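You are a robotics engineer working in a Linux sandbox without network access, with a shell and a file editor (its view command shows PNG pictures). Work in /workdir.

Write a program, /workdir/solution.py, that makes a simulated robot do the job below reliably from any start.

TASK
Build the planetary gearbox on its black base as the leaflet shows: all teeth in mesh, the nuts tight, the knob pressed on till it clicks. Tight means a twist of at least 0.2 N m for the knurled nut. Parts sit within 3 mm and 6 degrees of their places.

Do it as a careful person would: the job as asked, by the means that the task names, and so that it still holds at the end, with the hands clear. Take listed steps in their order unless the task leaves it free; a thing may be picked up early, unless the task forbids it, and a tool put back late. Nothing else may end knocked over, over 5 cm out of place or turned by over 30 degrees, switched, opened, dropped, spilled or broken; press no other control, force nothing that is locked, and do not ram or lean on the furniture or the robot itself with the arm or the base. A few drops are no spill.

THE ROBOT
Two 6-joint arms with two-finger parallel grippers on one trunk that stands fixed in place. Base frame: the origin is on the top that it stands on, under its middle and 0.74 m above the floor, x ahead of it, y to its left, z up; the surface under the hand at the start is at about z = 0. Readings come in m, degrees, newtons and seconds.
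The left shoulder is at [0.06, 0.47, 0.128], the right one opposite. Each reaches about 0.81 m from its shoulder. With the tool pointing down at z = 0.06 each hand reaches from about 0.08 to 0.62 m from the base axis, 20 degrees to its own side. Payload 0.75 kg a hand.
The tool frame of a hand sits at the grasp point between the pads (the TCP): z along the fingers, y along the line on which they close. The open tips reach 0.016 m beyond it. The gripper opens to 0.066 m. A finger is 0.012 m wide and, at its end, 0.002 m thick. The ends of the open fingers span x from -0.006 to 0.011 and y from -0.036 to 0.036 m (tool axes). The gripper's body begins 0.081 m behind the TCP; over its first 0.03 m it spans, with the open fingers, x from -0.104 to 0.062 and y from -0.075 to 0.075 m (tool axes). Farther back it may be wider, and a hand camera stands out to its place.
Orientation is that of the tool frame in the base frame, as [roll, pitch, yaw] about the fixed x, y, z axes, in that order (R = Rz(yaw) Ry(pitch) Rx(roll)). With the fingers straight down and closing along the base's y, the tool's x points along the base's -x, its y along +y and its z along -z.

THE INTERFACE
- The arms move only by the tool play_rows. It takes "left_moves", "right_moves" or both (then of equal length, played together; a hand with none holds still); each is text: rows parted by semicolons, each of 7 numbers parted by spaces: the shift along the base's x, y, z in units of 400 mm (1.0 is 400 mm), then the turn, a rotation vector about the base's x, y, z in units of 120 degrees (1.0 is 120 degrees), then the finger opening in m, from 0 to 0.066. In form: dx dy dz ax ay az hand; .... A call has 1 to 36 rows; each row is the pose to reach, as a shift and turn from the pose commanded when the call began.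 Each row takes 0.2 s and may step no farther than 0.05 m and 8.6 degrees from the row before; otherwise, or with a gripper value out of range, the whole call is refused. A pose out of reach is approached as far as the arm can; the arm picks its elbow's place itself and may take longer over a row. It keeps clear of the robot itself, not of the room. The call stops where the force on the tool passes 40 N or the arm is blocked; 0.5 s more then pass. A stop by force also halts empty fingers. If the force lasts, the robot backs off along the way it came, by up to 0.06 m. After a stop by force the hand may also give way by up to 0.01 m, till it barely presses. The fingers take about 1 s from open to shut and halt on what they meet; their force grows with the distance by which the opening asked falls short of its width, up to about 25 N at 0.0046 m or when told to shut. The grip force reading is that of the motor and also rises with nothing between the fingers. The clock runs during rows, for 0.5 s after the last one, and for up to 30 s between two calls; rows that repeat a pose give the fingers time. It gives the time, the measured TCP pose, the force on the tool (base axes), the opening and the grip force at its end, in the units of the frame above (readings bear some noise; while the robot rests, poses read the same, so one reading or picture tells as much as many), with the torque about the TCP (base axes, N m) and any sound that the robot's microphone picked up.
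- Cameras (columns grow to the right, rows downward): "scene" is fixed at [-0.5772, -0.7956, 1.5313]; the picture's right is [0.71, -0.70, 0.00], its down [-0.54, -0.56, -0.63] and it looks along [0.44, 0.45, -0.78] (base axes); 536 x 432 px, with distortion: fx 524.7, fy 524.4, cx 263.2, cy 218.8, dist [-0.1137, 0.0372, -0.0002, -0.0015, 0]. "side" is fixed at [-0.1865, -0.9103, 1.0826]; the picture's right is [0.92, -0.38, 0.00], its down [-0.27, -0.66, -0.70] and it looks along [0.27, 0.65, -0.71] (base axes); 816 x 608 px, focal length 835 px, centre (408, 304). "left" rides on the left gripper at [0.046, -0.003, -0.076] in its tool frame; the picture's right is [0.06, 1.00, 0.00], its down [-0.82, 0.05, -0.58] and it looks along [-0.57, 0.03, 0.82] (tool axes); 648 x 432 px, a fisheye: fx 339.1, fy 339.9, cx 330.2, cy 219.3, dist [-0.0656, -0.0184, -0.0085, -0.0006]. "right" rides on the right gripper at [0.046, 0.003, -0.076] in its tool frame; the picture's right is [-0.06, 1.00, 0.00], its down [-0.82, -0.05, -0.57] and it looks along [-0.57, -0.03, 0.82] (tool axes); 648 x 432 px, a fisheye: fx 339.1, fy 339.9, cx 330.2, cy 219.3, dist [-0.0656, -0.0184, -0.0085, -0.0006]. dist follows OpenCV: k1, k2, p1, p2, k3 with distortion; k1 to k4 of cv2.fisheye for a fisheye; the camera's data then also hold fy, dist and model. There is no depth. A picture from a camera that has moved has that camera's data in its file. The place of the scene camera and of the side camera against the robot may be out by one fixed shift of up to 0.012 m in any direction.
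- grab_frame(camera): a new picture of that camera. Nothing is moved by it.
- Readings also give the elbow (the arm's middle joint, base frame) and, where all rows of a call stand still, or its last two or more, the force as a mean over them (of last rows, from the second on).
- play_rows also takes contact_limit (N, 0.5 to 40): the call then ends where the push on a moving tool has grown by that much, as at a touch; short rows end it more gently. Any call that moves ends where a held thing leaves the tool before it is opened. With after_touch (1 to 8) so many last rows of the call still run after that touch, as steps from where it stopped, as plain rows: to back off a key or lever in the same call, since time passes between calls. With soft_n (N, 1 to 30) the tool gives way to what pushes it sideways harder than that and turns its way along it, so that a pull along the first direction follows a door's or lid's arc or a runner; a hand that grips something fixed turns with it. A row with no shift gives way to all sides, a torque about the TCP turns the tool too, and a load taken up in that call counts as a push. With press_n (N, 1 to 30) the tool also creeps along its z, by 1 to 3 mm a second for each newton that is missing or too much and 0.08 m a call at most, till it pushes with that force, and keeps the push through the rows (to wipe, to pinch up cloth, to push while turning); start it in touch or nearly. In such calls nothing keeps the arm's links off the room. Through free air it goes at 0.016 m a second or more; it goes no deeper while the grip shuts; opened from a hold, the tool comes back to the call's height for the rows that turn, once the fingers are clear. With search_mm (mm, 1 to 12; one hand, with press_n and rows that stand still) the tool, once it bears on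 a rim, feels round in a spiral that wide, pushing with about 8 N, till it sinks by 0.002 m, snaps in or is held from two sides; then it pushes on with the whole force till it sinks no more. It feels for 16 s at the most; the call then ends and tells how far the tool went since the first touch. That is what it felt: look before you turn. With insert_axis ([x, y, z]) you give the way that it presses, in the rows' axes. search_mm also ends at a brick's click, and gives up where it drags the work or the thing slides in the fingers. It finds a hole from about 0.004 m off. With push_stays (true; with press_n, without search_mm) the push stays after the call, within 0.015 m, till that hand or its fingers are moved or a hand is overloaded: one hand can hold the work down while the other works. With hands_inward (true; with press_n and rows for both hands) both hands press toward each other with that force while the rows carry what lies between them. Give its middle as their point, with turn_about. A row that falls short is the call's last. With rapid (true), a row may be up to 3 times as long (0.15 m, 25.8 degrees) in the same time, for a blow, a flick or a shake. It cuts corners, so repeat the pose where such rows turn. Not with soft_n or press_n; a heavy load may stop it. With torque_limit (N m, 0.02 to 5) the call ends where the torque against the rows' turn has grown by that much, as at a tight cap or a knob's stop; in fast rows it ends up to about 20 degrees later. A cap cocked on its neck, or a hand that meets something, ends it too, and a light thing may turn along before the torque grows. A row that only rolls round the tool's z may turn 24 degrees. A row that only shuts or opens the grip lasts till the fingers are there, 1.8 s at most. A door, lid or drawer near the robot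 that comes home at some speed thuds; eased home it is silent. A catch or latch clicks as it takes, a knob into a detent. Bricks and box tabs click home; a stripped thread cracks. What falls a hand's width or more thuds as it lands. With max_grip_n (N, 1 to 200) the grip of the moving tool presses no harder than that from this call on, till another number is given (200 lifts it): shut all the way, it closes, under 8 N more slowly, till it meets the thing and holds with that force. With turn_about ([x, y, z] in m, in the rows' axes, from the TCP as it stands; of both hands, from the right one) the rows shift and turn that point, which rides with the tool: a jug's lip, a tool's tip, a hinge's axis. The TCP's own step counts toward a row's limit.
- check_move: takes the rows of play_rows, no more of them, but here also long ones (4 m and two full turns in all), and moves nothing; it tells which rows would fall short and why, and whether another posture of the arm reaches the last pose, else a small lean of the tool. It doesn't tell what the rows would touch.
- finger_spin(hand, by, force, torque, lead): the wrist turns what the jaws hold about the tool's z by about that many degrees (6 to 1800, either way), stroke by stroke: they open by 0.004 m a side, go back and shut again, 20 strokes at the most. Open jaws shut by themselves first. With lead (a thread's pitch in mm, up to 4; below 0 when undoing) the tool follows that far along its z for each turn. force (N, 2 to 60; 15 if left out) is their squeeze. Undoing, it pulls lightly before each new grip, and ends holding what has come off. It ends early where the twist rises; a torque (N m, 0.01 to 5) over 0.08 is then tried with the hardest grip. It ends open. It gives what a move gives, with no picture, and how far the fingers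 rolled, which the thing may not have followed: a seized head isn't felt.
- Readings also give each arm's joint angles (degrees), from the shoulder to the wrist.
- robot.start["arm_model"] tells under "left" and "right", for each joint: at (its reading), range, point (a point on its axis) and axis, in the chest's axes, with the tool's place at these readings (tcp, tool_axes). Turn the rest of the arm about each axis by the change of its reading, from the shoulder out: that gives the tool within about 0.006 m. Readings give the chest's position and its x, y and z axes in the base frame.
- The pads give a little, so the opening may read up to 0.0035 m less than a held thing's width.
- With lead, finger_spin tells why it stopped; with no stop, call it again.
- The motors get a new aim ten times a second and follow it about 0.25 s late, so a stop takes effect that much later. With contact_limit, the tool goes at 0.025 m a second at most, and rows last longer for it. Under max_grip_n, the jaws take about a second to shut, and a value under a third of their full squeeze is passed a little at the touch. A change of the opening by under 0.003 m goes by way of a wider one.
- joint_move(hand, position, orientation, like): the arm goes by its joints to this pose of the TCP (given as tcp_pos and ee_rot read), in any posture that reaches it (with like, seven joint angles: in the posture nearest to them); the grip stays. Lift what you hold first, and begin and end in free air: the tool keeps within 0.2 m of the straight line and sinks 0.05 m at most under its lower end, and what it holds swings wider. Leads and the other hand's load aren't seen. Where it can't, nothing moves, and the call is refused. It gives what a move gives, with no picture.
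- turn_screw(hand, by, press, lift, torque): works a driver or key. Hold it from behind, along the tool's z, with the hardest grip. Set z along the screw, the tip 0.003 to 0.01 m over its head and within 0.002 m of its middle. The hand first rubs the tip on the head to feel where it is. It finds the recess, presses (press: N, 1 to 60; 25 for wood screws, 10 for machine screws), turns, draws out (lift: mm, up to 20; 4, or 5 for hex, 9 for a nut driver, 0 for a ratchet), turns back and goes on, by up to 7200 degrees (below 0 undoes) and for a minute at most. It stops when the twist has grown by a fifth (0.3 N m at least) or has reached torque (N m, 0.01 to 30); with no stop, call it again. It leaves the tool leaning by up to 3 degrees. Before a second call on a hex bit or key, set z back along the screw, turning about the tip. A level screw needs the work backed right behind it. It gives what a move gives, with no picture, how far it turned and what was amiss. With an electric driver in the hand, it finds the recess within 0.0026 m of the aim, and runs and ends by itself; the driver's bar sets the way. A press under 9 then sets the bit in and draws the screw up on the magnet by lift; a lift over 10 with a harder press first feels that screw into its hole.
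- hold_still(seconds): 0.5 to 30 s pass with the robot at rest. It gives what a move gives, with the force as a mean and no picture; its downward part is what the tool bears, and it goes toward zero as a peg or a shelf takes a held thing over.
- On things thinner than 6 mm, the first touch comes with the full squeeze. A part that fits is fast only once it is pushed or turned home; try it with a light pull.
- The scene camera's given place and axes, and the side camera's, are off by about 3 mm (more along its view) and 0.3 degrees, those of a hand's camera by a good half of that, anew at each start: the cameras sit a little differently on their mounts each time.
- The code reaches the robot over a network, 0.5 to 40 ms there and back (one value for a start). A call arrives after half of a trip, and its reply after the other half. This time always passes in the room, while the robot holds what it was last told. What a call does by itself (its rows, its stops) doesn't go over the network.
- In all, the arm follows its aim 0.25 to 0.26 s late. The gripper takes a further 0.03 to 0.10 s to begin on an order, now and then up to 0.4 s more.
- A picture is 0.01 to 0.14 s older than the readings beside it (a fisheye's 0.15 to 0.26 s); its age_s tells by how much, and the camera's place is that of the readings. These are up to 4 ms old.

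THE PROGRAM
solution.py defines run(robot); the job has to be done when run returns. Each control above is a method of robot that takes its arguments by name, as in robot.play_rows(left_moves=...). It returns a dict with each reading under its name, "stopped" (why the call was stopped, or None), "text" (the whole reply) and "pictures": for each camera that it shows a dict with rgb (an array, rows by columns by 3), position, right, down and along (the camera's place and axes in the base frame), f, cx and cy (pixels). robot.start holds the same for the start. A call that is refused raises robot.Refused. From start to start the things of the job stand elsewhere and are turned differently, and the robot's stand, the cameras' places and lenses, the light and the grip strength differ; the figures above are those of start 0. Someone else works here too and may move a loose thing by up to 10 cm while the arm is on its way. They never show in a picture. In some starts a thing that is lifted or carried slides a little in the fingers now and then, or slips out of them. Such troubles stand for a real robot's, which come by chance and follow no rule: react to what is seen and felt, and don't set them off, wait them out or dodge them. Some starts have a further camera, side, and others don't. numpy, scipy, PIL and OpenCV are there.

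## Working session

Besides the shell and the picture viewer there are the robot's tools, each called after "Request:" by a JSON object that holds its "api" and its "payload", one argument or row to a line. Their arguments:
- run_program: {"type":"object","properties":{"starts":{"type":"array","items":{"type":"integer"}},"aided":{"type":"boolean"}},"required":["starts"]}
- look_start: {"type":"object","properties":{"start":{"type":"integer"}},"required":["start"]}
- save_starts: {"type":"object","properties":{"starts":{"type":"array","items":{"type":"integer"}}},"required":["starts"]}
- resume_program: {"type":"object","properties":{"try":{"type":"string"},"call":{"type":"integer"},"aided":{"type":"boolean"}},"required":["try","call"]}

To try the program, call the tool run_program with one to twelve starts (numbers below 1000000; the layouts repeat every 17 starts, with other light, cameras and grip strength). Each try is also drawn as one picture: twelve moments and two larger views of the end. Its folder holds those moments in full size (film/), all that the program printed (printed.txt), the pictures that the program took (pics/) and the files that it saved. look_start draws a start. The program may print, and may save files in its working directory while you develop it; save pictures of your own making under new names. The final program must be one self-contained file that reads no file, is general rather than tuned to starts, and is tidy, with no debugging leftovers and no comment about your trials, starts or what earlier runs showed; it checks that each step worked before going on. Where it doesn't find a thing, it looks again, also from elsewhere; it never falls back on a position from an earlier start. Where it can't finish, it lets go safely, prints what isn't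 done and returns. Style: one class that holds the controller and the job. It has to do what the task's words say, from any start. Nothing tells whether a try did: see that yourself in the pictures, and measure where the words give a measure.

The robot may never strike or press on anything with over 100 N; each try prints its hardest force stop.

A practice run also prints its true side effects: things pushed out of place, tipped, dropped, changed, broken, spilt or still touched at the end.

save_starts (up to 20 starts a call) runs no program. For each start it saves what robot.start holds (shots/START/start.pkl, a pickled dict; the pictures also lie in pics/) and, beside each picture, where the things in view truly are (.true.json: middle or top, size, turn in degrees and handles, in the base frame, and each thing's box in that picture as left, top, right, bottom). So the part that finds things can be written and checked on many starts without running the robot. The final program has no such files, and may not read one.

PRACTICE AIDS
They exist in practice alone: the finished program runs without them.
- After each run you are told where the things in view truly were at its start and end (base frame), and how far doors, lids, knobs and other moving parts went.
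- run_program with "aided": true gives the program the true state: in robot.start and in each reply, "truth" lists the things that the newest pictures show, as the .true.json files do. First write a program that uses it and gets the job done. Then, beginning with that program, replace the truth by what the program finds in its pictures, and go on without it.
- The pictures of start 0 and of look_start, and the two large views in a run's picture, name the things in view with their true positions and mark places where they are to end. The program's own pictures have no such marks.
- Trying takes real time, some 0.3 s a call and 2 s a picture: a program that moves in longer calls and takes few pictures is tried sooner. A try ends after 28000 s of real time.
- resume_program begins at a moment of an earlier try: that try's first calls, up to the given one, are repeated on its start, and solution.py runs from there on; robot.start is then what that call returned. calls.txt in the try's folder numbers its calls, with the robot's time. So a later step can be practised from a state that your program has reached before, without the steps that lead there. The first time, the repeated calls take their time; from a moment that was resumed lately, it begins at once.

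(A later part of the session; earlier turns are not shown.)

```bash
cd /workdir && ls && wc -l src/*.py && cat src/6_class.py
```

```text
build.sh
dev
pics
runs
shots
solution.py
src
start0
  156 src/1_geometry.py
  194 src/2_models.py
  229 src/3_vision.py
  158 src/4_survey.py
   41 src/5_clearance.py
  574 src/6_class.py
 1352 total
# ---------------------------------------------------------------- the robot and its job

# Places to look from, as heading toward the other arm, radius from the shoulder, height, lean.
BASE_OUTLOOKS = [(70, 0.33, 0.27, 0), (52, 0.36, 0.27, 0), (35, 0.28, 0.28, 10), (88, 0.25, 0.27, 10)]
TABLE_OUTLOOKS = [(105, 0.2, 0.26, 5), (90, 0.17, 0.24, -20), (45, 0.2, 0.24, -20),
                  (0, 0.2, 0.24, -20), (0, 0.25, 0.28, 10), (30, 0.28, 0.28, 10)]
PARKED = (0, 0.22, 0.25, 0)

# How far a fit may stray from what is expected: mm along and degrees about the part's axes.
STACK_SPREAD = (3, 3, 3, 1, 1, 1)
ROTOR_SPREAD = (0.3, 0.3, 0.3, 0.3, 0.3, 5)
SEATED_SPREAD = (0.2, 0.2, 3, 0.5, 0.5, 5)
LOOSE_SPREAD = (20, 20, 0.3, 0.1, 0.1, 10)
HELD_SPREAD = (1, 0.5, 0.3, 0.3, 1, 3)  # these two in the tool's axes
SLID_SPREAD = (3, 1, 3, 2, 8, 3)

STUD_TOP = 100 * MM
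PINCH = pose(position=TIP - [0, 0, 3 * MM])  # where a part pivots between the fingers


class GearboxBuilder:
    """Moves the arms, keeps track of the parts and does the leaflet's steps in order."""

    def __init__(self, robot):
        self.robot = robot
        self.reading = robot.start
        self.arms = [Bag(name=name, shoulder=shoulder, error=np.zeros(6), opening=OPEN, held=None)
                     for name, shoulder in SHOULDERS.items()]
        self.base = None
        self.room = Bag(heights=np.full(GRID_X.shape, -1, "f4"))
        self.loose = []  # parts on the table, with poses in the robot's frame
        self.built = []  # parts in the gearbox, with poses in the frame of its base
        self.rotor = []  # of these, the topmost carrier and the gears on it

    # ------------------------------------------------------------ moving

    def read_pose(self, arm):
        turn = Rotation.from_euler("xyz", self.reading[f"{arm.name}_ee_rot"], degrees=True)
        return pose(turn.as_matrix(), self.reading[f"{arm.name}_tcp_pos"])

    def joints(self, arm):
        return backward(SHOULDERS[arm.name], self.read_pose(arm)) + arm.error

    def tool(self, arm):
        return forward(arm.shoulder, self.joints(arm))

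    def gap(self, arm):
        return self.reading[f"{arm.name}_opening"]

    def slack(self, arm):
        """How far the joints' aims lead them, as far as friction accounts for it."""
        return np.clip(arm.aim - self.joints(arm), -STICTION, STICTION)

    def push(self, arm):
        """How far the tool is aimed into what it touches; a millimetre is about a newton."""
        q = self.joints(arm)
        return (jacobian(arm.shoulder, q) @ (arm.aim - q - self.slack(arm)))[:3]

    def take_over(self, arm):
        """Orders the pose that the arm reads, so that its command is known from here on."""
        self.forget_lead(arm)
        self.reading = self.robot.joint_move(hand=arm.name,
                                             position=self.reading[f"{arm.name}_tcp_pos"],
                                             orientation=self.reading[f"{arm.name}_ee_rot"])

    def forget_lead(self, arm):
        arm.aim = self.joints(arm)
        arm.command = arm.aim - arm.error

    def send(self, arm, moves, change, **options):
        """Plays rows that change the joints' aim by so much; False where the call was stopped."""
        rows = [np.r_[move[:3] / 0.4, move[3:] / rad(120), arm.opening] for move in moves]
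        text = ";".join(" ".join(f"{value:.6f}" for value in row) for row in rows)
        self.reading = self.robot.play_rows(**{f"{arm.name}_moves": text}, **options)
        arm.aim, arm.command = arm.aim + change, arm.command + change
        if self.reading["stopped"]:
            self.forget_lead(arm)
        if arm.held and self.gap(arm) < (GRIPS[arm.held.kind].width - 6) * MM:
            raise InterruptedError(f"the {arm.held.kind} has left the fingers")
        return not self.reading["stopped"]

    def play(self, arm, aims):
        """Takes the joints' aims through the given ones, in rows of an allowed length."""
        path = np.clip(aims - arm.aim + arm.command, JOINT_LOW - rad(8), JOINT_HIGH + rad(4))
        poses = [forward(arm.shoulder, arm.command)]
        for last, q in zip([arm.command, *path], path):
            step = twist(poses[-1], forward(arm.shoulder, q))
            count = 1 + int(max(norm(step[:3]) / 0.049, norm(step[3:]) / rad(8.3)))
            poses += [forward(arm.shoulder, each) for each in np.linspace(last, q, count + 1)[1:]]
        return self.send(arm, [twist(poses[0], each) for each in poses[1:]], path[-1] - arm.command)

    def roll(self, arm, opening, angle, step=23, **options):
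        """Sets the fingers, then rolls the hand about its own axis."""
        arm.opening = opening
        axis = forward(arm.shoulder, arm.command)[:3, 2]
        angles = np.linspace(0, angle, 2 + int(abs(deg(angle)) / step))
        return self.send(arm, [np.r_[0, 0, 0, axis * each] for each in angles],
                         np.eye(6)[5] * angle, **options)

    def follow(self, arm, route, speed=1.0, touching=False):
        """Moves through joint waypoints, easing in and out, with each aim set past the friction.

        In free air, a lead beyond the friction is an error of the reckoning and is forgotten.
        """
        here, slack = self.joints(arm), self.slack(arm)
        if not touching:
            arm.aim = here + slack
        push = arm.aim - here - slack
        fine = np.vstack([np.linspace(a, b, 7)[:-1] for a, b in zip([here, *route], route)]
                         + [route[-1]])
        poses = [forward(arm.shoulder, q) for q in fine]
        steps = np.array([twist(a, b) for a, b in zip(poses, poses[1:])])
        way = np.r_[0, np.cumsum(np.maximum(norm(steps[:, :3], axis=1) / 0.042,
                                            norm(steps[:, 3:], axis=1) / rad(7.4)) + 1e-9)]
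        pace = np.r_[0.3, np.ones(int(way[-1] / speed + 0.3)), 0.6, 0.25]
        marks = np.cumsum(pace) / pace.sum() * way[-1]
        path = np.array([np.interp(marks, way, column) for column in fine.T]).T
        aims = []
        for last, q in zip([here, *path], path):
            heading = np.clip((q - last) / rad(0.04), -1, 1)
            slack = slack + heading * STICTION - abs(heading) * slack
            aims.append(q + slack + push)
        return all(self.play(arm, piece) for piece in np.array_split(aims, 1 + len(aims) // 23))

    def glide(self, arm, goal, speed=0.5, touching=False):
        """Moves the tool along a straight line."""
        here = self.tool(arm)
        move = twist(here, goal)
        count = 1 + int(norm(move[:3]) / 0.01)
        route = [backward(arm.shoulder, pose(rot_exp(t * move[3:]) @ here[:3, :3],
                                             here[:3, 3] + t * move[:3]))
                 for t in np.arange(1, count + 1) / count]
        route = np.clip(route, JOINT_LOW - rad(6), JOINT_HIGH + rad(3))
        return self.follow(arm, route, speed, touching)

    def settle(self, arm, goal, across, height, point=TIP, tries=8):
        """Corrects until a point of the tool is within so many mm of where the goal puts it."""
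        for _ in range(tries):
            miss = twist(self.tool(arm) @ pose(position=point), goal @ pose(position=point))
            if (norm(miss[:2]) < across * MM and abs(miss[2]) < height * MM
                    and norm(miss[3:]) < rad(0.4 + 0.4 * across)):
                return True
            self.glide(arm, goal, 0.3)
        return False

    def fingers(self, arm, opening):
        arm.opening = min(opening, OPEN)
        self.send(arm, np.zeros((2, 6)), 0)

    def bodies(self, but=None):
        """Everything known on the table, as (kind, pose in the robot's frame)."""
        if self.base is None:
            return []
        return ([("base", self.base)]
                + [(part.kind, self.base @ part.pose) for part in self.built if part is not but]
                + [(part.kind, part.pose) for part in self.loose if part is not but])

    def swing(self, arm, goal):
        """Takes the tool to a pose in free air by the roomiest of a few routes."""
        maps = obstacle_maps(self.room.heights, self.bodies())
        points = hand_points(self.gap(arm))
        if arm.held:
            points = np.vstack([points, carry(arm.held.pose, SHAPES[arm.held.kind].point[::3])])
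        start, end = self.joints(arm), backward(arm.shoulder, goal)

        def lifted(q, height):
            return backward(arm.shoulder, raised(forward(arm.shoulder, q), height))

        def drawn_in(q, radius):
            place = np.r_[arm.shoulder[:2] + radius * unit(q[0]), 0.19]
            return np.r_[backward(arm.shoulder, tool_pose(place, q[0]))[:5], q[5]]

        def cost(route):
            path = np.vstack([np.linspace(a, b, 3 + int(deg(abs(b - a).max()) / 3))[1:]
                              for a, b in zip([start] + route, route)])[:-1]
            costs = [crowding(maps, carry(forward(arm.shoulder, q), points)) for q in path]
            return max(costs) + 3 * np.mean(costs) + 1000 * (min(map(joint_margin, path)) < -0.1)

        routes = [[end]] + [[via(start, size), via(end, size), end] for via, size in
                            ((lifted, 0.03), (lifted, 0.07), (drawn_in, 0.36), (drawn_in, 0.22))]
        if cost(routes[0]) > 3:
            routes.sort(key=cost)
        return self.follow(arm, routes[0])

    def go_to_outlook(self, arm, outlook):
        heading, radius, height, lean = outlook
        heading = -np.sign(arm.shoulder[1]) * rad(heading)
        place = np.r_[arm.shoulder[:2] + radius * unit(heading), height]
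        if norm(self.tool(arm)[:3, 3] - place) > 0.03:
            self.swing(arm, tool_pose(place, heading, rad(lean)))

    def make_way_for(self, arm):
        for other in self.arms:
            if other is not arm:
                self.go_to_outlook(other, PARKED)

    # ------------------------------------------------------------ seeing

    def snap(self, arm):
        self.reading = self.robot.hold_still(seconds=0.5)
        picture = self.robot.grab_frame(camera=arm.name)["pictures"][arm.name]
        return Bag(arm=arm, picture=picture, joints=self.joints(arm) - arm.error,
                   opening=self.gap(arm))

    def view_of(self, shot):
        arm = shot.arm
        return make_view(shot.picture, forward(arm.shoulder, shot.joints + arm.error), arm.mount,
                         shot.opening)

    def look(self, arm):
        return self.view_of(self.snap(arm))

    def get_bearings(self):
        """Finds the cameras' mounts, the base, the arms' errors, the room and the parts."""
        for arm in self.arms:
            picture = self.robot.grab_frame(camera=arm.name)["pictures"][arm.name]
            told = inverse(self.read_pose(arm)) @ camera_pose(picture)
            fitted = fit_mount(picture, told, OPEN)
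            arm.mount = fitted.pose if fitted.quality > 0.5 else told
            self.take_over(arm)
        shots, sightings = [], []
        for arm in self.arms:
            self.make_way_for(arm)
            seen = []
            for outlook in BASE_OUTLOOKS:
                self.go_to_outlook(arm, outlook)
                shots.append(self.snap(arm))
                view = self.view_of(shots[-1])
                found = find_base(view)
                if found.quality > 0.42:
                    seen.append((arm.name, shots[-1].joints, inverse(view.tool) @ found.pose))
                if len(seen) == 2:
                    break
            if not seen:
                raise RuntimeError(f"the {arm.name} camera does not find the base")
            sightings += seen
            for outlook in TABLE_OUTLOOKS:
                self.go_to_outlook(arm, outlook)
                shots.append(self.snap(arm))
        self.base, errors = fit_arm_errors(sightings)
        for arm in self.arms:
            arm.error, arm.shoulder = errors[arm.name][:6], arm.shoulder + errors[arm.name][6:]
            arm.aim, arm.base = arm.aim + arm.error, self.base
        views = [self.view_of(shot) for shot in shots]
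        top = table_map(views)
        self.room = measure_room(top, self.base)
        self.loose = spot_parts(views, top, self.room)

    def note_parts(self, view):
        """Updates the loose parts from one view."""
        found = spot_parts([view], table_map([view]), self.room)
        self.loose = found + [old for old in self.loose
                              if not any(overlap(old, new) for new in found)]

    def hunt(self, kind):
        """The loose parts of a kind; where none is known, the table is searched again."""
        for arm, outlook in product(self.arms, BASE_OUTLOOKS + TABLE_OUTLOOKS):
            if any(part.kind == kind for part in self.loose):
                break
            self.make_way_for(arm)
            self.go_to_outlook(arm, outlook)
            self.note_parts(self.look(arm))
        return [part for part in self.loose if part.kind == kind]

    def sight_loose(self, view, part, reach):
        """Measures a part on the table afresh; False where it is no longer there."""
        others = [body for body in self.bodies(part) if norm(body[1] - part.pose, axis=0)[3] < 0.17]
        found = search(view, alone(part.kind), [part.pose @ upright(yaw=yaw) for yaw in
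                       rad([0, -6, 6] if LOOKS[part.kind].period else [0])], reach, LOOSE_SPREAD,
                       others)
        if found.quality > 0.3:
            part.pose = upright(*found.pose[:3, 3], yaw_of(found.pose))
        return found.quality > 0.3

    def sight_held(self, arm, view):
        """Measures how the part sits in the fingers, in which it may have slid or pivoted."""
        held = arm.held
        body, pinch = [(held.kind, inverse(PINCH) @ held.pose)], view.tool @ PINCH
        found = search(view, body, [pinch], 10, HELD_SPREAD)
        most = 12 if found.quality > 0.45 else 54
        slid = search(view, body, [pinch @ pose(rot_y(rad(angle)))
                                   for angle in range(-most, most + 1, 6)], 30, SLID_SPREAD, tries=3)
        for _ in range(2):
            slid = refine(view, body, slid.pose, SLID_SPREAD)
        if slid.quality > found.quality + 0.03:
            found = slid
        if found.quality > 0.25:
            held.pose = inverse(view.tool) @ found.pose @ body[0][1]

    def sight_stack(self, arm, view):
        """Measures the base's pose as this arm sees it, and how far the gears have turned."""
        fixed = [part for part in self.built if part.kind in ("bush", "ring", "cover")]
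        found = search(view, alone("base") + [(part.kind, part.pose) for part in fixed],
                       [arm.base, self.base], 16, STACK_SPREAD, self.screens(arm, view, fixed)[1:])
        if found.quality > 0.25:
            arm.base = found.pose
        if self.rotor:
            self.sight_rotor(arm, view)

    def screens(self, arm, view, but):
        """What may hide these parts of the gearbox: the base, its other parts and a held one."""
        screens = [("base", arm.base)] + [(part.kind, arm.base @ part.pose) for part in self.built
                                          if all(part is not other for other in but)]
        return screens + ([(arm.held.kind, view.tool @ arm.held.pose)] if arm.held else [])

    def sight_rotor(self, arm, view):
        """Follows the topmost carrier and its gears, which turn at a touch."""
        screens = self.screens(arm, view, self.rotor)
        hub = upright(*self.rotor[0].pose[:3, 3])

        def rolled(angle):
            spin = {"planet": -3 * angle, "sun": 3 * angle}
            return [(part.kind, inverse(hub) @ part.pose @ upright(yaw=spin.get(part.kind, 0)))
                    for part in self.rotor]

        def best(angles):
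            slid = [(slide(view, rolled(angle), frame, 2, screens)[0], angle, frame) for angle in angles
                    for frame in [arm.base @ upright(z=hub[2, 3], yaw=angle)]]
            return max((refine(view, rolled(angle), frame, ROTOR_SPREAD, screens)
                        for _, angle, frame in sorted(slid, key=lambda entry: -entry[0])[:2]),
                       key=lambda fit: fit.quality)

        found = best(rad(np.arange(-6, 7, 2)))
        if found.quality < 0.35:
            found = best(rad(np.arange(-60, 61, 2)))
        if found.quality > 0.3 and found.support > 60:
            moved = inverse(arm.base) @ found.pose
            for part, (_, at) in zip(self.rotor, rolled(yaw_of(moved))):
                part.pose = upright(*moved[:2, 3], hub[2, 3], yaw_of(moved)) @ at

    # ------------------------------------------------------------ planning

    def stance_cost(self, arm, tool, rise, points, maps, tip_weight=1.0):
        """The cost of working at a tool pose and of rising straight up from it."""
        cost = max(posture_cost(backward(arm.shoulder, raised(tool, z))) for z in (0, rise))
        if cost > BLOCKED:
            return cost
        tips, points = points[:, 2] > -0.01, carry(tool, points)
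        return cost + crowding(maps, points[~tips]) + tip_weight * crowding(maps, points[tips])

    def plan(self, parts, seats, rest):
        """The easiest way to bring one of the parts, all of one kind, to one of the seats."""
        kind = parts[0].kind
        spec = GRIPS[kind]
        wide, narrow = (hand_points((spec.width + room) * MM) for room in (spec.room, 5))
        seat_maps = obstacle_maps(self.room.heights, self.bodies())
        options = []
        for arm, angle, side, lean in product(self.arms, spec.angles,
                                              (1, -1) if LOOKS[kind].period == 120 else (1,),
                                              (0, 8, -8, 16, -16, 24, -24, 32)):
            grip = grip_pose(kind, rad(angle), side, rad(lean))
            costs = [self.stance_cost(arm, raised(self.base @ seat @ grip, rest),
                                      self.headroom() - seat[2, 3], narrow, seat_maps, 0.1)
                     for seat in seats]
            options.append(Bag(arm=arm, grip=grip, seat=seats[np.argmin(costs)],
                               cost=min(costs) + 0.45 * abs(lean) + 0.1 * lean))
        options.sort(key=lambda option: option.cost)
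        best = Bag(cost=np.inf)
        for part in parts:
            maps = obstacle_maps(self.room.heights, self.bodies(part))
            for option, start in product(options, alike(kind, part.pose)):
                if option.cost > best.cost:
                    break
                cost = option.cost + self.stance_cost(option.arm, start @ option.grip, 0.06, wide,
                                                      maps)
                if cost < best.cost:
                    best = Bag(**{**vars(option), "cost": cost}, part=part, start=start)
        return best

    def headroom(self):
        """The height at which a part's foot passes over the gearbox."""
        return 0.014 + max([STUD_TOP] + [part.pose[2, 3] + SHAPES[part.kind].height
                                         for part in self.built])

    # ------------------------------------------------------------ handling

    def pick(self, arm, part, grip):
        """Takes a part from the table; False where it was gone or did not stay in the fingers."""
        spec = GRIPS[part.kind]
        self.make_way_for(arm)
        arm.opening = min(OPEN, (spec.width + spec.room) * MM)
        self.swing(arm, raised(part.pose @ grip, 0.075))
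        for height, reach in (0.04, 40), (0, 12):
            self.settle(arm, raised(part.pose @ grip, height), 2.5, 6 if height else 2.5)
            if not self.sight_loose(self.look(arm), part, reach):
                self.loose = [other for other in self.loose if other is not part]
                self.glide(arm, raised(part.pose @ grip, 0.14))
                self.note_parts(self.look(arm))
                return False
        self.settle(arm, part.pose @ grip, 1, 1.2)
        held = Bag(kind=part.kind, pose=inverse(self.tool(arm)) @ part.pose)
        self.loose = [other for other in self.loose if other is not part]
        self.fingers(arm, max(0, spec.width - 10) * MM)
        arm.held = held
        held.pose[1, 3] = inverse(grip)[1, 3]
        self.glide(arm, raised(self.tool(arm), 0.05))
        self.sight_held(arm, self.look(arm))
        return True

    def ease(self, arm):
        """Takes back what the aim has been pushed beyond the hand's place."""
        if norm(self.push(arm)) > MM:
            self.play(arm, np.linspace(arm.aim, self.joints(arm) + self.slack(arm), 3)[1:])

    def lower(self, arm, goal, entry, rest):
        """Lowers the held part toward the tool pose goal, feeling its way with a light push.

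        The part meets its seat entry above the goal, and is to stop rest above it.
        """
        point = arm.held.pose[:3, 3]
        foot = pose(position=carry(goal, point))
        probe, stalls = np.eye(4), 0
        for _ in range(45):
            *aside, left = carry(self.tool(arm), point) - foot[:3, 3]
            if left < rest + MM or stalls > 8:
                break
            touching, inside = left < entry + 1.5 * MM, left < entry - 5 * MM
            spare = (9 if inside else 5) * MM + touching * self.push(arm)[2]
            step = np.clip(spare, 0, min(left - rest, (7 if inside else 3) * MM))
            if spare < 1.5 * MM:
                stalls += 1
                probe = upright(*(0.6 + 0.15 * stalls) * MM * unit(2.4 * stalls), 0,
                                0.6 * MM / SHAPES[arm.held.kind].radius * np.sin(1.7 * stalls))
            elif inside:
                probe = upright(*0.5 * np.array(aside))
            elif left > entry + 8 * MM:
                step = left - entry - 5 * MM
            self.glide(arm, raised(foot @ probe @ inverse(foot) @ goal, left - step), 0.2, touching)
        self.ease(arm)

    def insert(self, arm, seats, seat, rim, rest):
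        """Brings the held part over a seat and lowers it in; gives that seat, or None if it fails."""
        held = arm.held
        entry = rim - seat[2, 3]
        self.swing(arm, raised(arm.base @ seat @ inverse(held.pose), self.headroom() - seat[2, 3]))
        lowered = False
        for _ in range(11):
            view = self.look(arm)
            self.sight_held(arm, view)
            self.sight_stack(arm, view)
            seat = nearest(seats(), seat)
            goal = arm.base @ seat @ inverse(held.pose)
            off = inverse(arm.base @ seat) @ view.tool @ held.pose
            if (off[2, 3] < max(rest + 2 * MM, min(entry - 7 * MM, 0.01)) and tilt_of(off) < rad(7)
                    and norm(off[:2, 3]) < 3 * MM):
                return seat
            if lowered:
                self.glide(arm, raised(view.tool, entry + 9 * MM - off[2, 3]), 0.3)
                lowered = False
            elif off[2, 3] > entry + 0.022 or norm(off[:2, 3]) > 5 * MM or tilt_of(off) > rad(4):
                self.settle(arm, raised(goal, max(off[2, 3] - 2 * MM, entry + 0.01)), 2.5, 4)
                self.settle(arm, raised(goal, entry + 0.011), 2, 4)
            else:
                self.lower(arm, goal, entry, rest)
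                lowered = True
        return None

    def screw(self, arm, seat):
        """Runs the held nut down its stud, stroke by stroke; True once it is tight."""
        arm.held = None
        for stroke in range(14):
            if stroke:
                self.roll(arm, 36 * MM, rad(-150) - self.joints(arm)[5])
            place = carry(arm.base @ seat, (0, 0, (21 + max(0, 8 - stroke)) * MM))
            heading = np.arctan2(*(place - arm.shoulder)[1::-1])
            q = next(q for lean in range(30) if joint_margin(q := backward(
                arm.shoulder, tool_pose(place, heading, rad(lean)))) > rad(3))
            if stroke:
                self.settle(arm, forward(arm.shoulder, np.r_[q[:5], self.joints(arm)[5]]), 1.2, 1.5)
            if not self.roll(arm, 16 * MM, rad(150) - self.joints(arm)[5], torque_limit=0.3):
                self.roll(arm, 16 * MM, rad(8), 2)
                if self.reading[f"{arm.name}_wrist_torque"][2] > 0.28:
                    return True
        return False

    def release(self, arm):
        arm.held = None
        self.fingers(arm, self.gap(arm) + 7 * MM)
        tool = self.tool(arm)
        self.glide(arm, raised(tool, max(0.03, self.headroom() + 0.01 - carry(tool, TIP)[2])), 0.3)

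    def inspect(self, arm, part):
        """Measures the part just put in; gives its pose in the frame of its seat."""
        self.fingers(arm, OPEN)
        view = self.look(arm)
        self.sight_stack(arm, view)
        seat, screens = arm.base @ part.pose, self.screens(arm, view, [part])
        fits = [refine(view, alone(part.kind), seat @ upright(z=z), SEATED_SPREAD, screens)
                for z in (0, 0.004, 0.008)]
        return inverse(seat) @ max(fits, key=lambda fit: fit.quality).pose

    def fit_part(self, kind, places, rim, rest=1 * MM):
        """Puts a part of a kind into one of places(), whose rim is at the given height."""
        def seats():
            return [seat for place in places() for seat in alike(kind, place)]

        for _ in range(4):
            parts = self.hunt(kind)
            if not parts:
                raise RuntimeError(f"no {kind} is to be found")
            way = self.plan(parts, seats(), rest)
            way.part.pose = way.start
            try:
                if not self.pick(way.arm, way.part, way.grip):
                    continue
                seat = self.insert(way.arm, seats, way.seat, rim, rest)
            except InterruptedError:
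                way.arm.held = None
                self.release(way.arm)
                self.fingers(way.arm, OPEN)
                self.note_parts(self.look(way.arm))
                continue
            if seat is None:
                raise RuntimeError("no insert")
            if kind == "nut":
                self.screw(way.arm, seat)
            if kind == "knob":
                self.press(way.arm, seat)
            part = Bag(kind=kind, pose=seat)
            self.built.append(part)
            if "carrier" in kind:
                self.rotor = [part]
            elif kind in ("planet", "sun"):
                self.rotor.append(part)
            self.release(way.arm)
            off = self.inspect(way.arm, part)
            if kind in ("ring", "cover"):
                part.pose = seat @ upright(*off[:2, 3], 0, yaw_of(off))
            return part
        raise RuntimeError(f"the {kind} would not go in")

    # ------------------------------------------------------------ the leaflet

    def build_stage(self, carrier, floor, level):
        """Adds a ring on the floor and three planets at the level; gives the place of their sun."""
        ring = self.fit_part("ring", lambda: [upright(z=floor)], STUD_TOP)
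        gap = yaw_of(ring.pose) + rad(5)

        def free_pins():
            pins = carry(carrier.pose, np.c_[PINS * MM, np.zeros(3)])[:, :2] - ring.pose[:2, 3]
            pins = ring.pose[:2, 3] + 29.6 * MM * pins / norm(pins, axis=1)[:, None]
            return [upright(*pin, level, 3 * gap - 2 * yaw_of(carrier.pose)) for pin in pins
                    if all(norm(pin - part.pose[:2, 3]) > 0.012 for part in self.rotor)]

        for _ in range(3):
            self.fit_part("planet", free_pins, floor + 24 * MM, 5 * MM)
        return lambda: upright(*carrier.pose[:2, 3] / 2, level,
                               4 * yaw_of(carrier.pose) - 3 * gap + rad(15))

    def build(self):
        def between_studs(place):
            return [place @ upright(yaw=rad(30) * np.round(2 - yaw_of(place) / rad(30)))]

        def free_studs():
            return [upright(*stud, 84 * MM) for stud in STUDS * MM
                    if all(norm(stud - part.pose[:2, 3]) > 0.012 for part in self.built)]

        self.get_bearings()
        self.fit_part("bush", lambda: [upright(z=16 * MM)], 30 * MM, 5.5 * MM)
        carrier = self.fit_part("output carrier", lambda: between_studs(upright(z=17.5 * MM)),
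                                32 * MM, 2 * MM)
        sun_place = self.build_stage(carrier, 30 * MM, 37 * MM)
        carrier = self.fit_part("middle carrier", lambda: between_studs(sun_place()), 53 * MM)
        sun_place = self.build_stage(carrier, 54 * MM, 60 * MM)
        self.fit_part("sun", lambda: [sun_place()], 76 * MM)
        self.rotor = []
        self.fit_part("cover", lambda: [upright(z=78 * MM)], 111 * MM)
        for _ in range(3):
            self.fit_part("nut", free_studs, STUD_TOP, 13 * MM)
        self.fit_part("knob", lambda: [upright(z=100 * MM)], 111 * MM, 4 * MM)


def run(robot):
    GearboxBuilder(robot).build()
```

```bash
cd /workdir && cat src/1_geometry.py src/2_models.py
```

```text
"""Builds the two-stage planetary gearbox with two arms and their hand cameras.

Parts are found by colour and measured by fitting edge models to the pictures. The arms'
readings are corrected against the gearbox base, and each part is aimed at its seat from a
picture that shows both. Lengths are in metres, but the part drawings are in millimetres.
"""
from itertools import product
from types import SimpleNamespace as Bag

import cv2
import numpy as np
from numpy import degrees as deg, pi, radians as rad
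from numpy.linalg import norm
from scipy.ndimage import median_filter
from scipy.optimize import least_squares
from scipy.spatial.transform import Rotation

MM = 1e-3


# ---------------------------------------------------------------- poses

def rot_y(angle):
    c, s = np.cos(angle), np.sin(angle)
    return np.array([[c, 0, s], [0, 1, 0], [-s, 0, c]])


def rot_z(angle):
    c, s = np.cos(angle), np.sin(angle)
    return np.array([[c, -s, 0], [s, c, 0], [0, 0, 1]])


def rot_exp(vector):
    return cv2.Rodrigues(np.asarray(vector, float))[0]


def rot_log(matrix):
    return Rotation.from_matrix(matrix).as_rotvec()


def pose(rotation=np.eye(3), position=(0, 0, 0)):
    result = np.eye(4)
    result[:3, :3], result[:3, 3] = rotation, position
    return result


def upright(x=0.0, y=0.0, z=0.0, yaw=0.0):
    return pose(rot_z(yaw), (x, y, z))


def inverse(frame):
    return pose(frame[:3, :3].T, -frame[:3, :3].T @ frame[:3, 3])


def carry(frame, points):
    return np.asarray(points) @ frame[:3, :3].T + frame[:3, 3]


def raised(frame, height):
    return upright(z=height) @ frame


def yaw_of(frame):
    return np.arctan2(frame[1, 0] - frame[0, 1], frame[0, 0] + frame[1, 1])


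def tilt_of(frame):
    return np.arccos(np.clip(frame[2, 2], -1, 1))


def twist(start, end):
    """Shift and rotation vector from one pose to another."""
    return np.r_[end[:3, 3] - start[:3, 3], rot_log(end[:3, :3] @ start[:3, :3].T)]


def nearest(frames, frame):
    return min(frames, key=lambda other: norm((other - frame)[:3] * [0.01, 0.01, 0.01, 1]))


def wrap(angle, period=2 * pi):
    return (angle + period / 2) % period - period / 2


def unit(angle):
    return np.stack([np.cos(angle), np.sin(angle)], -1)


def tool_pose(position, heading, lean=0.0):
    """Fingers down, the camera facing the heading, the tips leaning that way by lean."""
    return pose(rot_z(heading) @ rot_y(pi - lean), position)


# ---------------------------------------------------------------- the robot's build

SHOULDERS = {"left": np.array([0.06, 0.47, 0.128]), "right": np.array([0.06, -0.47, 0.128])}
UPPER_ARM, FOREARM, WRIST = np.array([0.06, 0, 0.3]), 0.3, 0.1997
JOINT_LOW, JOINT_HIGH = rad([-170, -70, 24, -100, 14, -165]), rad([170, 66, 170, 100, 120, 165])
STICTION = rad([0.10, 0.95, 0.22, 0.12, 0.14, 0.12])  # how far each joint trails its aim
OPEN = 0.066
TIP = np.array([3.7, 0, 15.3]) * MM  # middle of the fingertips in the tool frame
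FINGER_EDGES = np.array([[(18.43, 24.2, -35), (8.58, 1.73, 15.29)],
                         [(-1.11, 0, 15.37), (-24.96, 6.62, -50)],
                         [(8.58, 0, 15.3), (-1.11, 0, 15.37)]]) * MM
FINGER_OUTLINE = np.array([(8.58, 0, 15.3), (8.58, 1.73, 15.29), (18.43, 24.2, -35),
                           (28.5, 25, -46.7), (29, 60, -47), (0, 60, -80), (-29.4, 7.8, -62),
                           (-1.11, 0, 15.37)]) * MM


def forward(shoulder, q):
    turn = rot_z(q[0]) @ rot_y(q[1])
    elbow = shoulder + turn @ UPPER_ARM
    turn = turn @ rot_y(q[2])
    wrist = elbow + FOREARM * turn[:, 2]
    turn = turn @ rot_z(q[3]) @ rot_y(q[4]) @ rot_z(q[5])
    return pose(turn, wrist + WRIST * turn[:, 2])


def backward(shoulder, tool):
    """Joint angles for a tool pose; a pose out of reach gives a stretched elbow."""
    wrist = tool[:3, 3] - WRIST * tool[:3, 2] - shoulder
    upper, kink = norm(UPPER_ARM), np.arctan2(UPPER_ARM[0], UPPER_ARM[2])
    span = min(norm(wrist), upper + FOREARM - 1e-9)
    waist = np.arctan2(wrist[1], wrist[0])
    lift = np.arctan2(norm(wrist[:2]), wrist[2]) - kink
    lift -= np.arccos((upper ** 2 + span ** 2 - FOREARM ** 2) / (2 * upper * span))
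    elbow = pi + kink - np.arccos((upper ** 2 + FOREARM ** 2 - span ** 2) / (2 * upper * FOREARM))
    m = (rot_z(waist) @ rot_y(lift + elbow)).T @ tool[:3, :3]
    return np.array([waist, lift, elbow, np.arctan2(m[1, 2], m[0, 2]), tilt_of(m),
                     np.arctan2(m[2, 1], -m[2, 0])])


def jacobian(shoulder, q):
    here = forward(shoulder, q)
    return np.array([twist(here, forward(shoulder, q + 1e-5 * e)) for e in np.eye(6)]).T / 1e-5


def joint_margin(q):
    return min((q - JOINT_LOW).min(), (JOINT_HIGH - q).min())


def both_fingers(points, opening):
    return [(points + [0, opening / 2, 0]) * [1, side, 1] for side in (1, -1)]


def hand_points(opening):
    """Points on the outside of the hand, in the tool frame."""
    tip = [(8.6, 0, 15.3), (8.6, 2, 15.3), (-1.1, 0, 15.3), (-1.1, 2, 15.3)]
    knee = [(18.5, 5, -35), (18.5, 24.5, -35), (-19.5, 5, -35), (-19.5, 24.5, -35)]
    root = list(product((-27, 0, 27), (6, 27), (-47, -65)))
    finger = np.vstack([np.linspace(tip, knee, 8).reshape(-1, 3), root]) * MM
    rail = product((-32, 0, 32), np.linspace(-75, 75, 9), (-81, -110))
    camera = product((38, 50, 62), (-18, 0, 18), (-70, -105))
    bracket = product((-55, -80, -108), (-24, 0, 24), (-86, -135))
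    return np.vstack(both_fingers(finger, opening) + [np.array([*rail, *camera, *bracket]) * MM])


# ---------------------------------------------------------------- the parts' drawings (mm)

def circle(radius, count=40, at=(0, 0)):
    return unit(np.arange(count) * 2 * pi / count) * radius / np.cos(pi / count) + at


def arc(radius, first, last, count, at=(0, 0)):
    return unit(np.linspace(first, last, count)) * radius + at


def between(a, b, count):
    return np.linspace(a, b, count + 1)[1:-1]


def around(piece, count):
    return np.vstack([np.asarray(piece) @ rot_z(2 * pi * k / count)[:2, :2].T
                      for k in range(count)])


def spider(reach, radius, notch, count):
    """Three arms with round ends."""
    corner = unit(pi / 3) * notch
    away = corner - [reach, 0]
    angle = np.arctan2(away[1], away[0]) - np.arccos(radius / norm(away))
    end = arc(radius, -angle, angle, 11, (reach, 0))
    return around(np.vstack([[corner * [1, -1]], between(corner * [1, -1], end[0], count), end,
                             between(end[-1], corner, count)]), 3)


def lugged_circle(radius, reach, lug):
    angle = np.arcsin(lug / radius)
    end, wall = arc(lug, -pi / 2, pi / 2, 11, (reach, 0)), arc(radius, angle, 2 * pi / 3 - angle, 34)
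    return around(np.vstack([between(wall[0] * [1, -1], end[0], 2), end,
                             between(end[-1], wall[0], 2), wall]), 3)


def wall(heights, loops, trust=1.0):
    """A side surface through level loops, from foot to top; trust weighs its edges in a fit."""
    return Bag(corners=np.array([np.c_[loop, np.full(len(loop), z)]
                                 for z, loop in zip(heights, loops)]), trust=trust)


def plate(foot, top, outline, trust=1.0):
    return wall((foot, top), (outline, outline), trust)


def drum(foot, top, radius, bevels=(0, 0), at=(0, 0), trust=1.0):
    profile = sorted({(foot, radius - bevels[0]), (foot + abs(bevels[0]), radius),
                      (top - abs(bevels[1]), radius), (top, radius - bevels[1])})
    return wall([z for z, _ in profile],
                [circle(r, 16 + int(1.4 * radius), at) for _, r in profile], trust)


def bore(foot, top, radius, bevel=0, at=(0, 0), trust=1.0):
    return Bag(corners=drum(foot, top, radius, (-bevel, -bevel), at).corners[:, ::-1], trust=trust)


def teeth(foot, top, flank, count, trust=1.0, roof=1.35):
    """A piece for each tooth; flank lists radii and half widths, and both ends are roofed."""
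    outline = np.vstack([np.array(flank) * [1, -1], flank[::-1]])
    loops = np.array([outline * [1, width] for width in (0.15, 1, 1, 0.15)])
    return [[wall((foot, foot + roof, top - roof, top), loops @ rot_z(yaw)[:2, :2].T, trust)]
            for yaw in np.arange(count) * 2 * pi / count]


def edge_samples(side):
    """Rows of point, span and the normals of the two faces, along the convex edges of a wall."""
    here, after = side.corners, np.roll(side.corners, -1, 1)
    faces = np.cross(after[:-1] - here[1:], after[1:] - here[:-1])
    faces /= norm(faces, axis=2)[..., None]
    up = 0 * faces[:1] + [0, 0, 1]
    rows = [*np.dstack([(here + after) / 2, after - here, np.r_[faces, up], np.r_[-up, faces]])]
    for low, high, face in zip(here, here[1:], faces):
        count = max(1, int((high - low)[0, 2] / 3 + 0.77))
        rows += [np.c_[low + (high - low) * (k + 0.5) / count, (high - low) / count,
                       np.roll(face, 1, 0), face] for k in range(count)]
    rows = np.vstack(rows)
    rows[:, 3:6] *= side.trust
    return rows[(np.cross(rows[:, 6:9], rows[:, 9:]) * rows[:, 3:6]).sum(1) > 1e-4]


def solid(*pieces, cell=0.25):
    """Edge samples and height maps of a set of pieces, each an outer wall and those of its holes."""
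    corners = np.vstack([piece[0].corners.reshape(-1, 3) for piece in pieces])
    radius = norm(corners[:, :2], axis=1).max()
    half = int(radius / cell) + 3
    low = np.full((2 * half + 1,) * 2, 9, "f4")
    high = -low
    for outer, *holes in pieces:
        for loop in np.vstack(np.linspace(outer.corners[:-1], outer.corners[1:], 3)):
            loops = [loop] + [hole.corners[1] for hole in holes]
            loops = [np.round((each[:, :2] / cell + half) * 16).astype("i4") for each in loops]
            inside = np.nonzero(cv2.fillPoly(np.zeros(low.shape, "u1"), loops, 1, shift=4) > 0)
            low[inside] = np.minimum(low[inside], loop[0, 2] * MM)
            high[inside] = np.maximum(high[inside], loop[0, 2] * MM)
    rows = np.vstack([edge_samples(side) for piece in pieces for side in piece])
    length = norm(rows[:, 3:6], axis=1)
    return Bag(point=rows[:, :3] * MM, tangent=rows[:, 3:6] / length[:, None], length=length * MM,
               normal=rows[:, 6:9], other_normal=rows[:, 9:], radius=radius * MM,
               height=corners[:, 2].max() * MM, low=low, high=high, half=half, cell=cell * MM)


STUDS, PINS = around([(65, 0)], 3), around([(30, 0)], 3)
TOOTH = [(11.5, 2.03), (14.5, 2.02), (17, 0.75)]
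RING_TOOTH = [(43.15, 1.05), (45.5, 1.85), (48.3, 3.8)]

SHAPES = {
    "base": solid(
        [plate(0, 5.8, around(np.linspace([74.7, -74.7], [74.7, 74.7], 31)[:-1], 4), 0.8)],
        [drum(5.8, 16, 40, trust=0)],
        [drum(16, 30, 74.85), bore(16, 30, 16.47)],
        *[[drum(5.8, 8.8, 4.8, at=at, trust=0.7)] for at in around([(66, 66)], 4)],
        *[[drum(30, 99.9, 3.75, (0, 1.5), at)] for at in STUDS], cell=0.4),
    "bush": solid(
        [drum(0, 14, 16.1, (1, 0)), bore(0, 16, 10.25, 0.4)],
        [drum(14, 16, 20), bore(14, 16, 10.6, trust=0)]),
    "output carrier": solid(
        [drum(0, 14.6, 9.9, (1, 0))],
        [plate(14.6, 19.5, spider(30, 7.85, 12.9, 8))],
        *[[drum(19.5, 34.8, 3.8, (0, 0.8), at)] for at in PINS]),
    "middle carrier": solid(
        [drum(0, 19, 11.7, trust=0.5)], *teeth(0, 19, TOOTH, 12),
        [plate(19, 23, spider(30, 7.85, 12.9, 8))],
        *[[drum(23, 38.3, 3.8, (0, 0.8), at)] for at in PINS]),
    "ring": solid(
        [plate(0, 24, lugged_circle(56.03, 65, 9.4)), bore(0, 24, 48.3),
         *[bore(0, 24, 4.45, at=at) for at in STUDS]],
        *teeth(0, 24, RING_TOOTH, 36, trust=0.4)),
    "planet": solid(
        [drum(0, 16, 11.7), bore(0, 16, 4.13, 0.4)], *teeth(0, 16, TOOTH, 12)),
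    "sun": solid(
        [drum(0, 16, 11.7)], *teeth(0, 16, TOOTH, 12),
        [drum(16, 40, 5.72)], [drum(40, 51, 4.29, (0, 0.5))]),
    "cover": solid(
        [plate(0, 6, spider(65, 11, 12.75, 16)), bore(0, 6, 6.3),
         *[bore(0, 6, 4.43, at=at) for at in STUDS]],
        [drum(6, 18, 15.9), bore(6, 18, 6.3)]),
    "nut": solid(
        [drum(0, 15, 7.9, trust=0.4), bore(0, 15, 5, trust=0)],
        [drum(6, 15.2, 12.9, trust=0.3), bore(0, 16, 4.05)],
        [wall((14, 15.2), (circle(6, 34), circle(12.9, 34)), 0.7), bore(14, 15, 5, trust=0)]),
    "knob": solid(
        [drum(0, 15.8, 11.3)], [drum(15.8, 27, 21.3, (0.5, 0.5))]),
}


# period: the turn (degrees) after which a part looks the same; hue: its range against the
# table's colour, None for white and steel; patch: the outer and inner radius (mm) that it fills.
LOOKS = {
    "ring": Bag(period=120, hue=(-170, -115), patch=(57, 42)),
    "output carrier": Bag(period=120, hue=(85, 145), patch=(20, 0)),
    "middle carrier": Bag(period=120, hue=(21, 44), patch=(20, 0)),
    "bush": Bag(period=0, hue=(27, 52), patch=(20, 0)),
    "sun": Bag(period=30, hue=(42, 68), patch=(16, 0)),
    "knob": Bag(period=0, hue=(-20, 20), patch=(22, 0)),
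    "cover": Bag(period=120, hue=None, patch=(14, 0)),
    "planet": Bag(period=30, hue=None, patch=(14, 0)),
    "nut": Bag(period=0, hue=None, patch=(14, 0)),
}


def turns_of(kind, step):
    """Turns about the part's axis, step degrees apart, that cover all its looks."""
    return [upright(yaw=yaw) for yaw in rad(np.arange(0, LOOKS[kind].period or 1, step))]


# How each part is pinched: the fingertips' middle (radius, angles round the axis and height; the
# fingers close along that radius), the width between them and their room on the way in (mm).
GRIPS = {
    "bush": Bag(radius=0, angles=[0], height=10, width=40, room=24),
    "output carrier": Bag(radius=11.6, angles=[0], height=15.5, width=52.5, room=13.5),
    "middle carrier": Bag(radius=11.6, angles=[0], height=19, width=52.5, room=13.5),
    "ring": Bag(radius=49.5, angles=range(25, 100, 10), height=15, width=13.3, room=18),
    "planet": Bag(radius=0, angles=[15], height=10, width=33, room=18),
    "sun": Bag(radius=0, angles=[0], height=29, width=11.5, room=22),
    "cover": Bag(radius=0, angles=range(0, 120, 15), height=10.5, width=31.8, room=18),
    "nut": Bag(radius=0, angles=[0], height=5.5, width=26, room=18),
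    "knob": Bag(radius=0, angles=[0], height=19.5, width=42.6, room=20),
}


def grip_pose(kind, angle, side, lean):
    """The tool's pose in the frame of a part that it grips."""
    grip = GRIPS[kind]
    tips = np.r_[unit(angle) * grip.radius, grip.height] * MM
    point = TIP * [kind != "nut", 1, 1]  # a nut is held on the axis that the hand rolls about
    return tool_pose(tips, angle + side * pi / 2, lean) @ pose(position=-point)


def alike(kind, frame):
    """The poses in which a part is no different from the part at this pose."""
    return [frame @ upright(yaw=yaw) for yaw in rad(np.arange(0, 360, LOOKS[kind].period or 15))]
```

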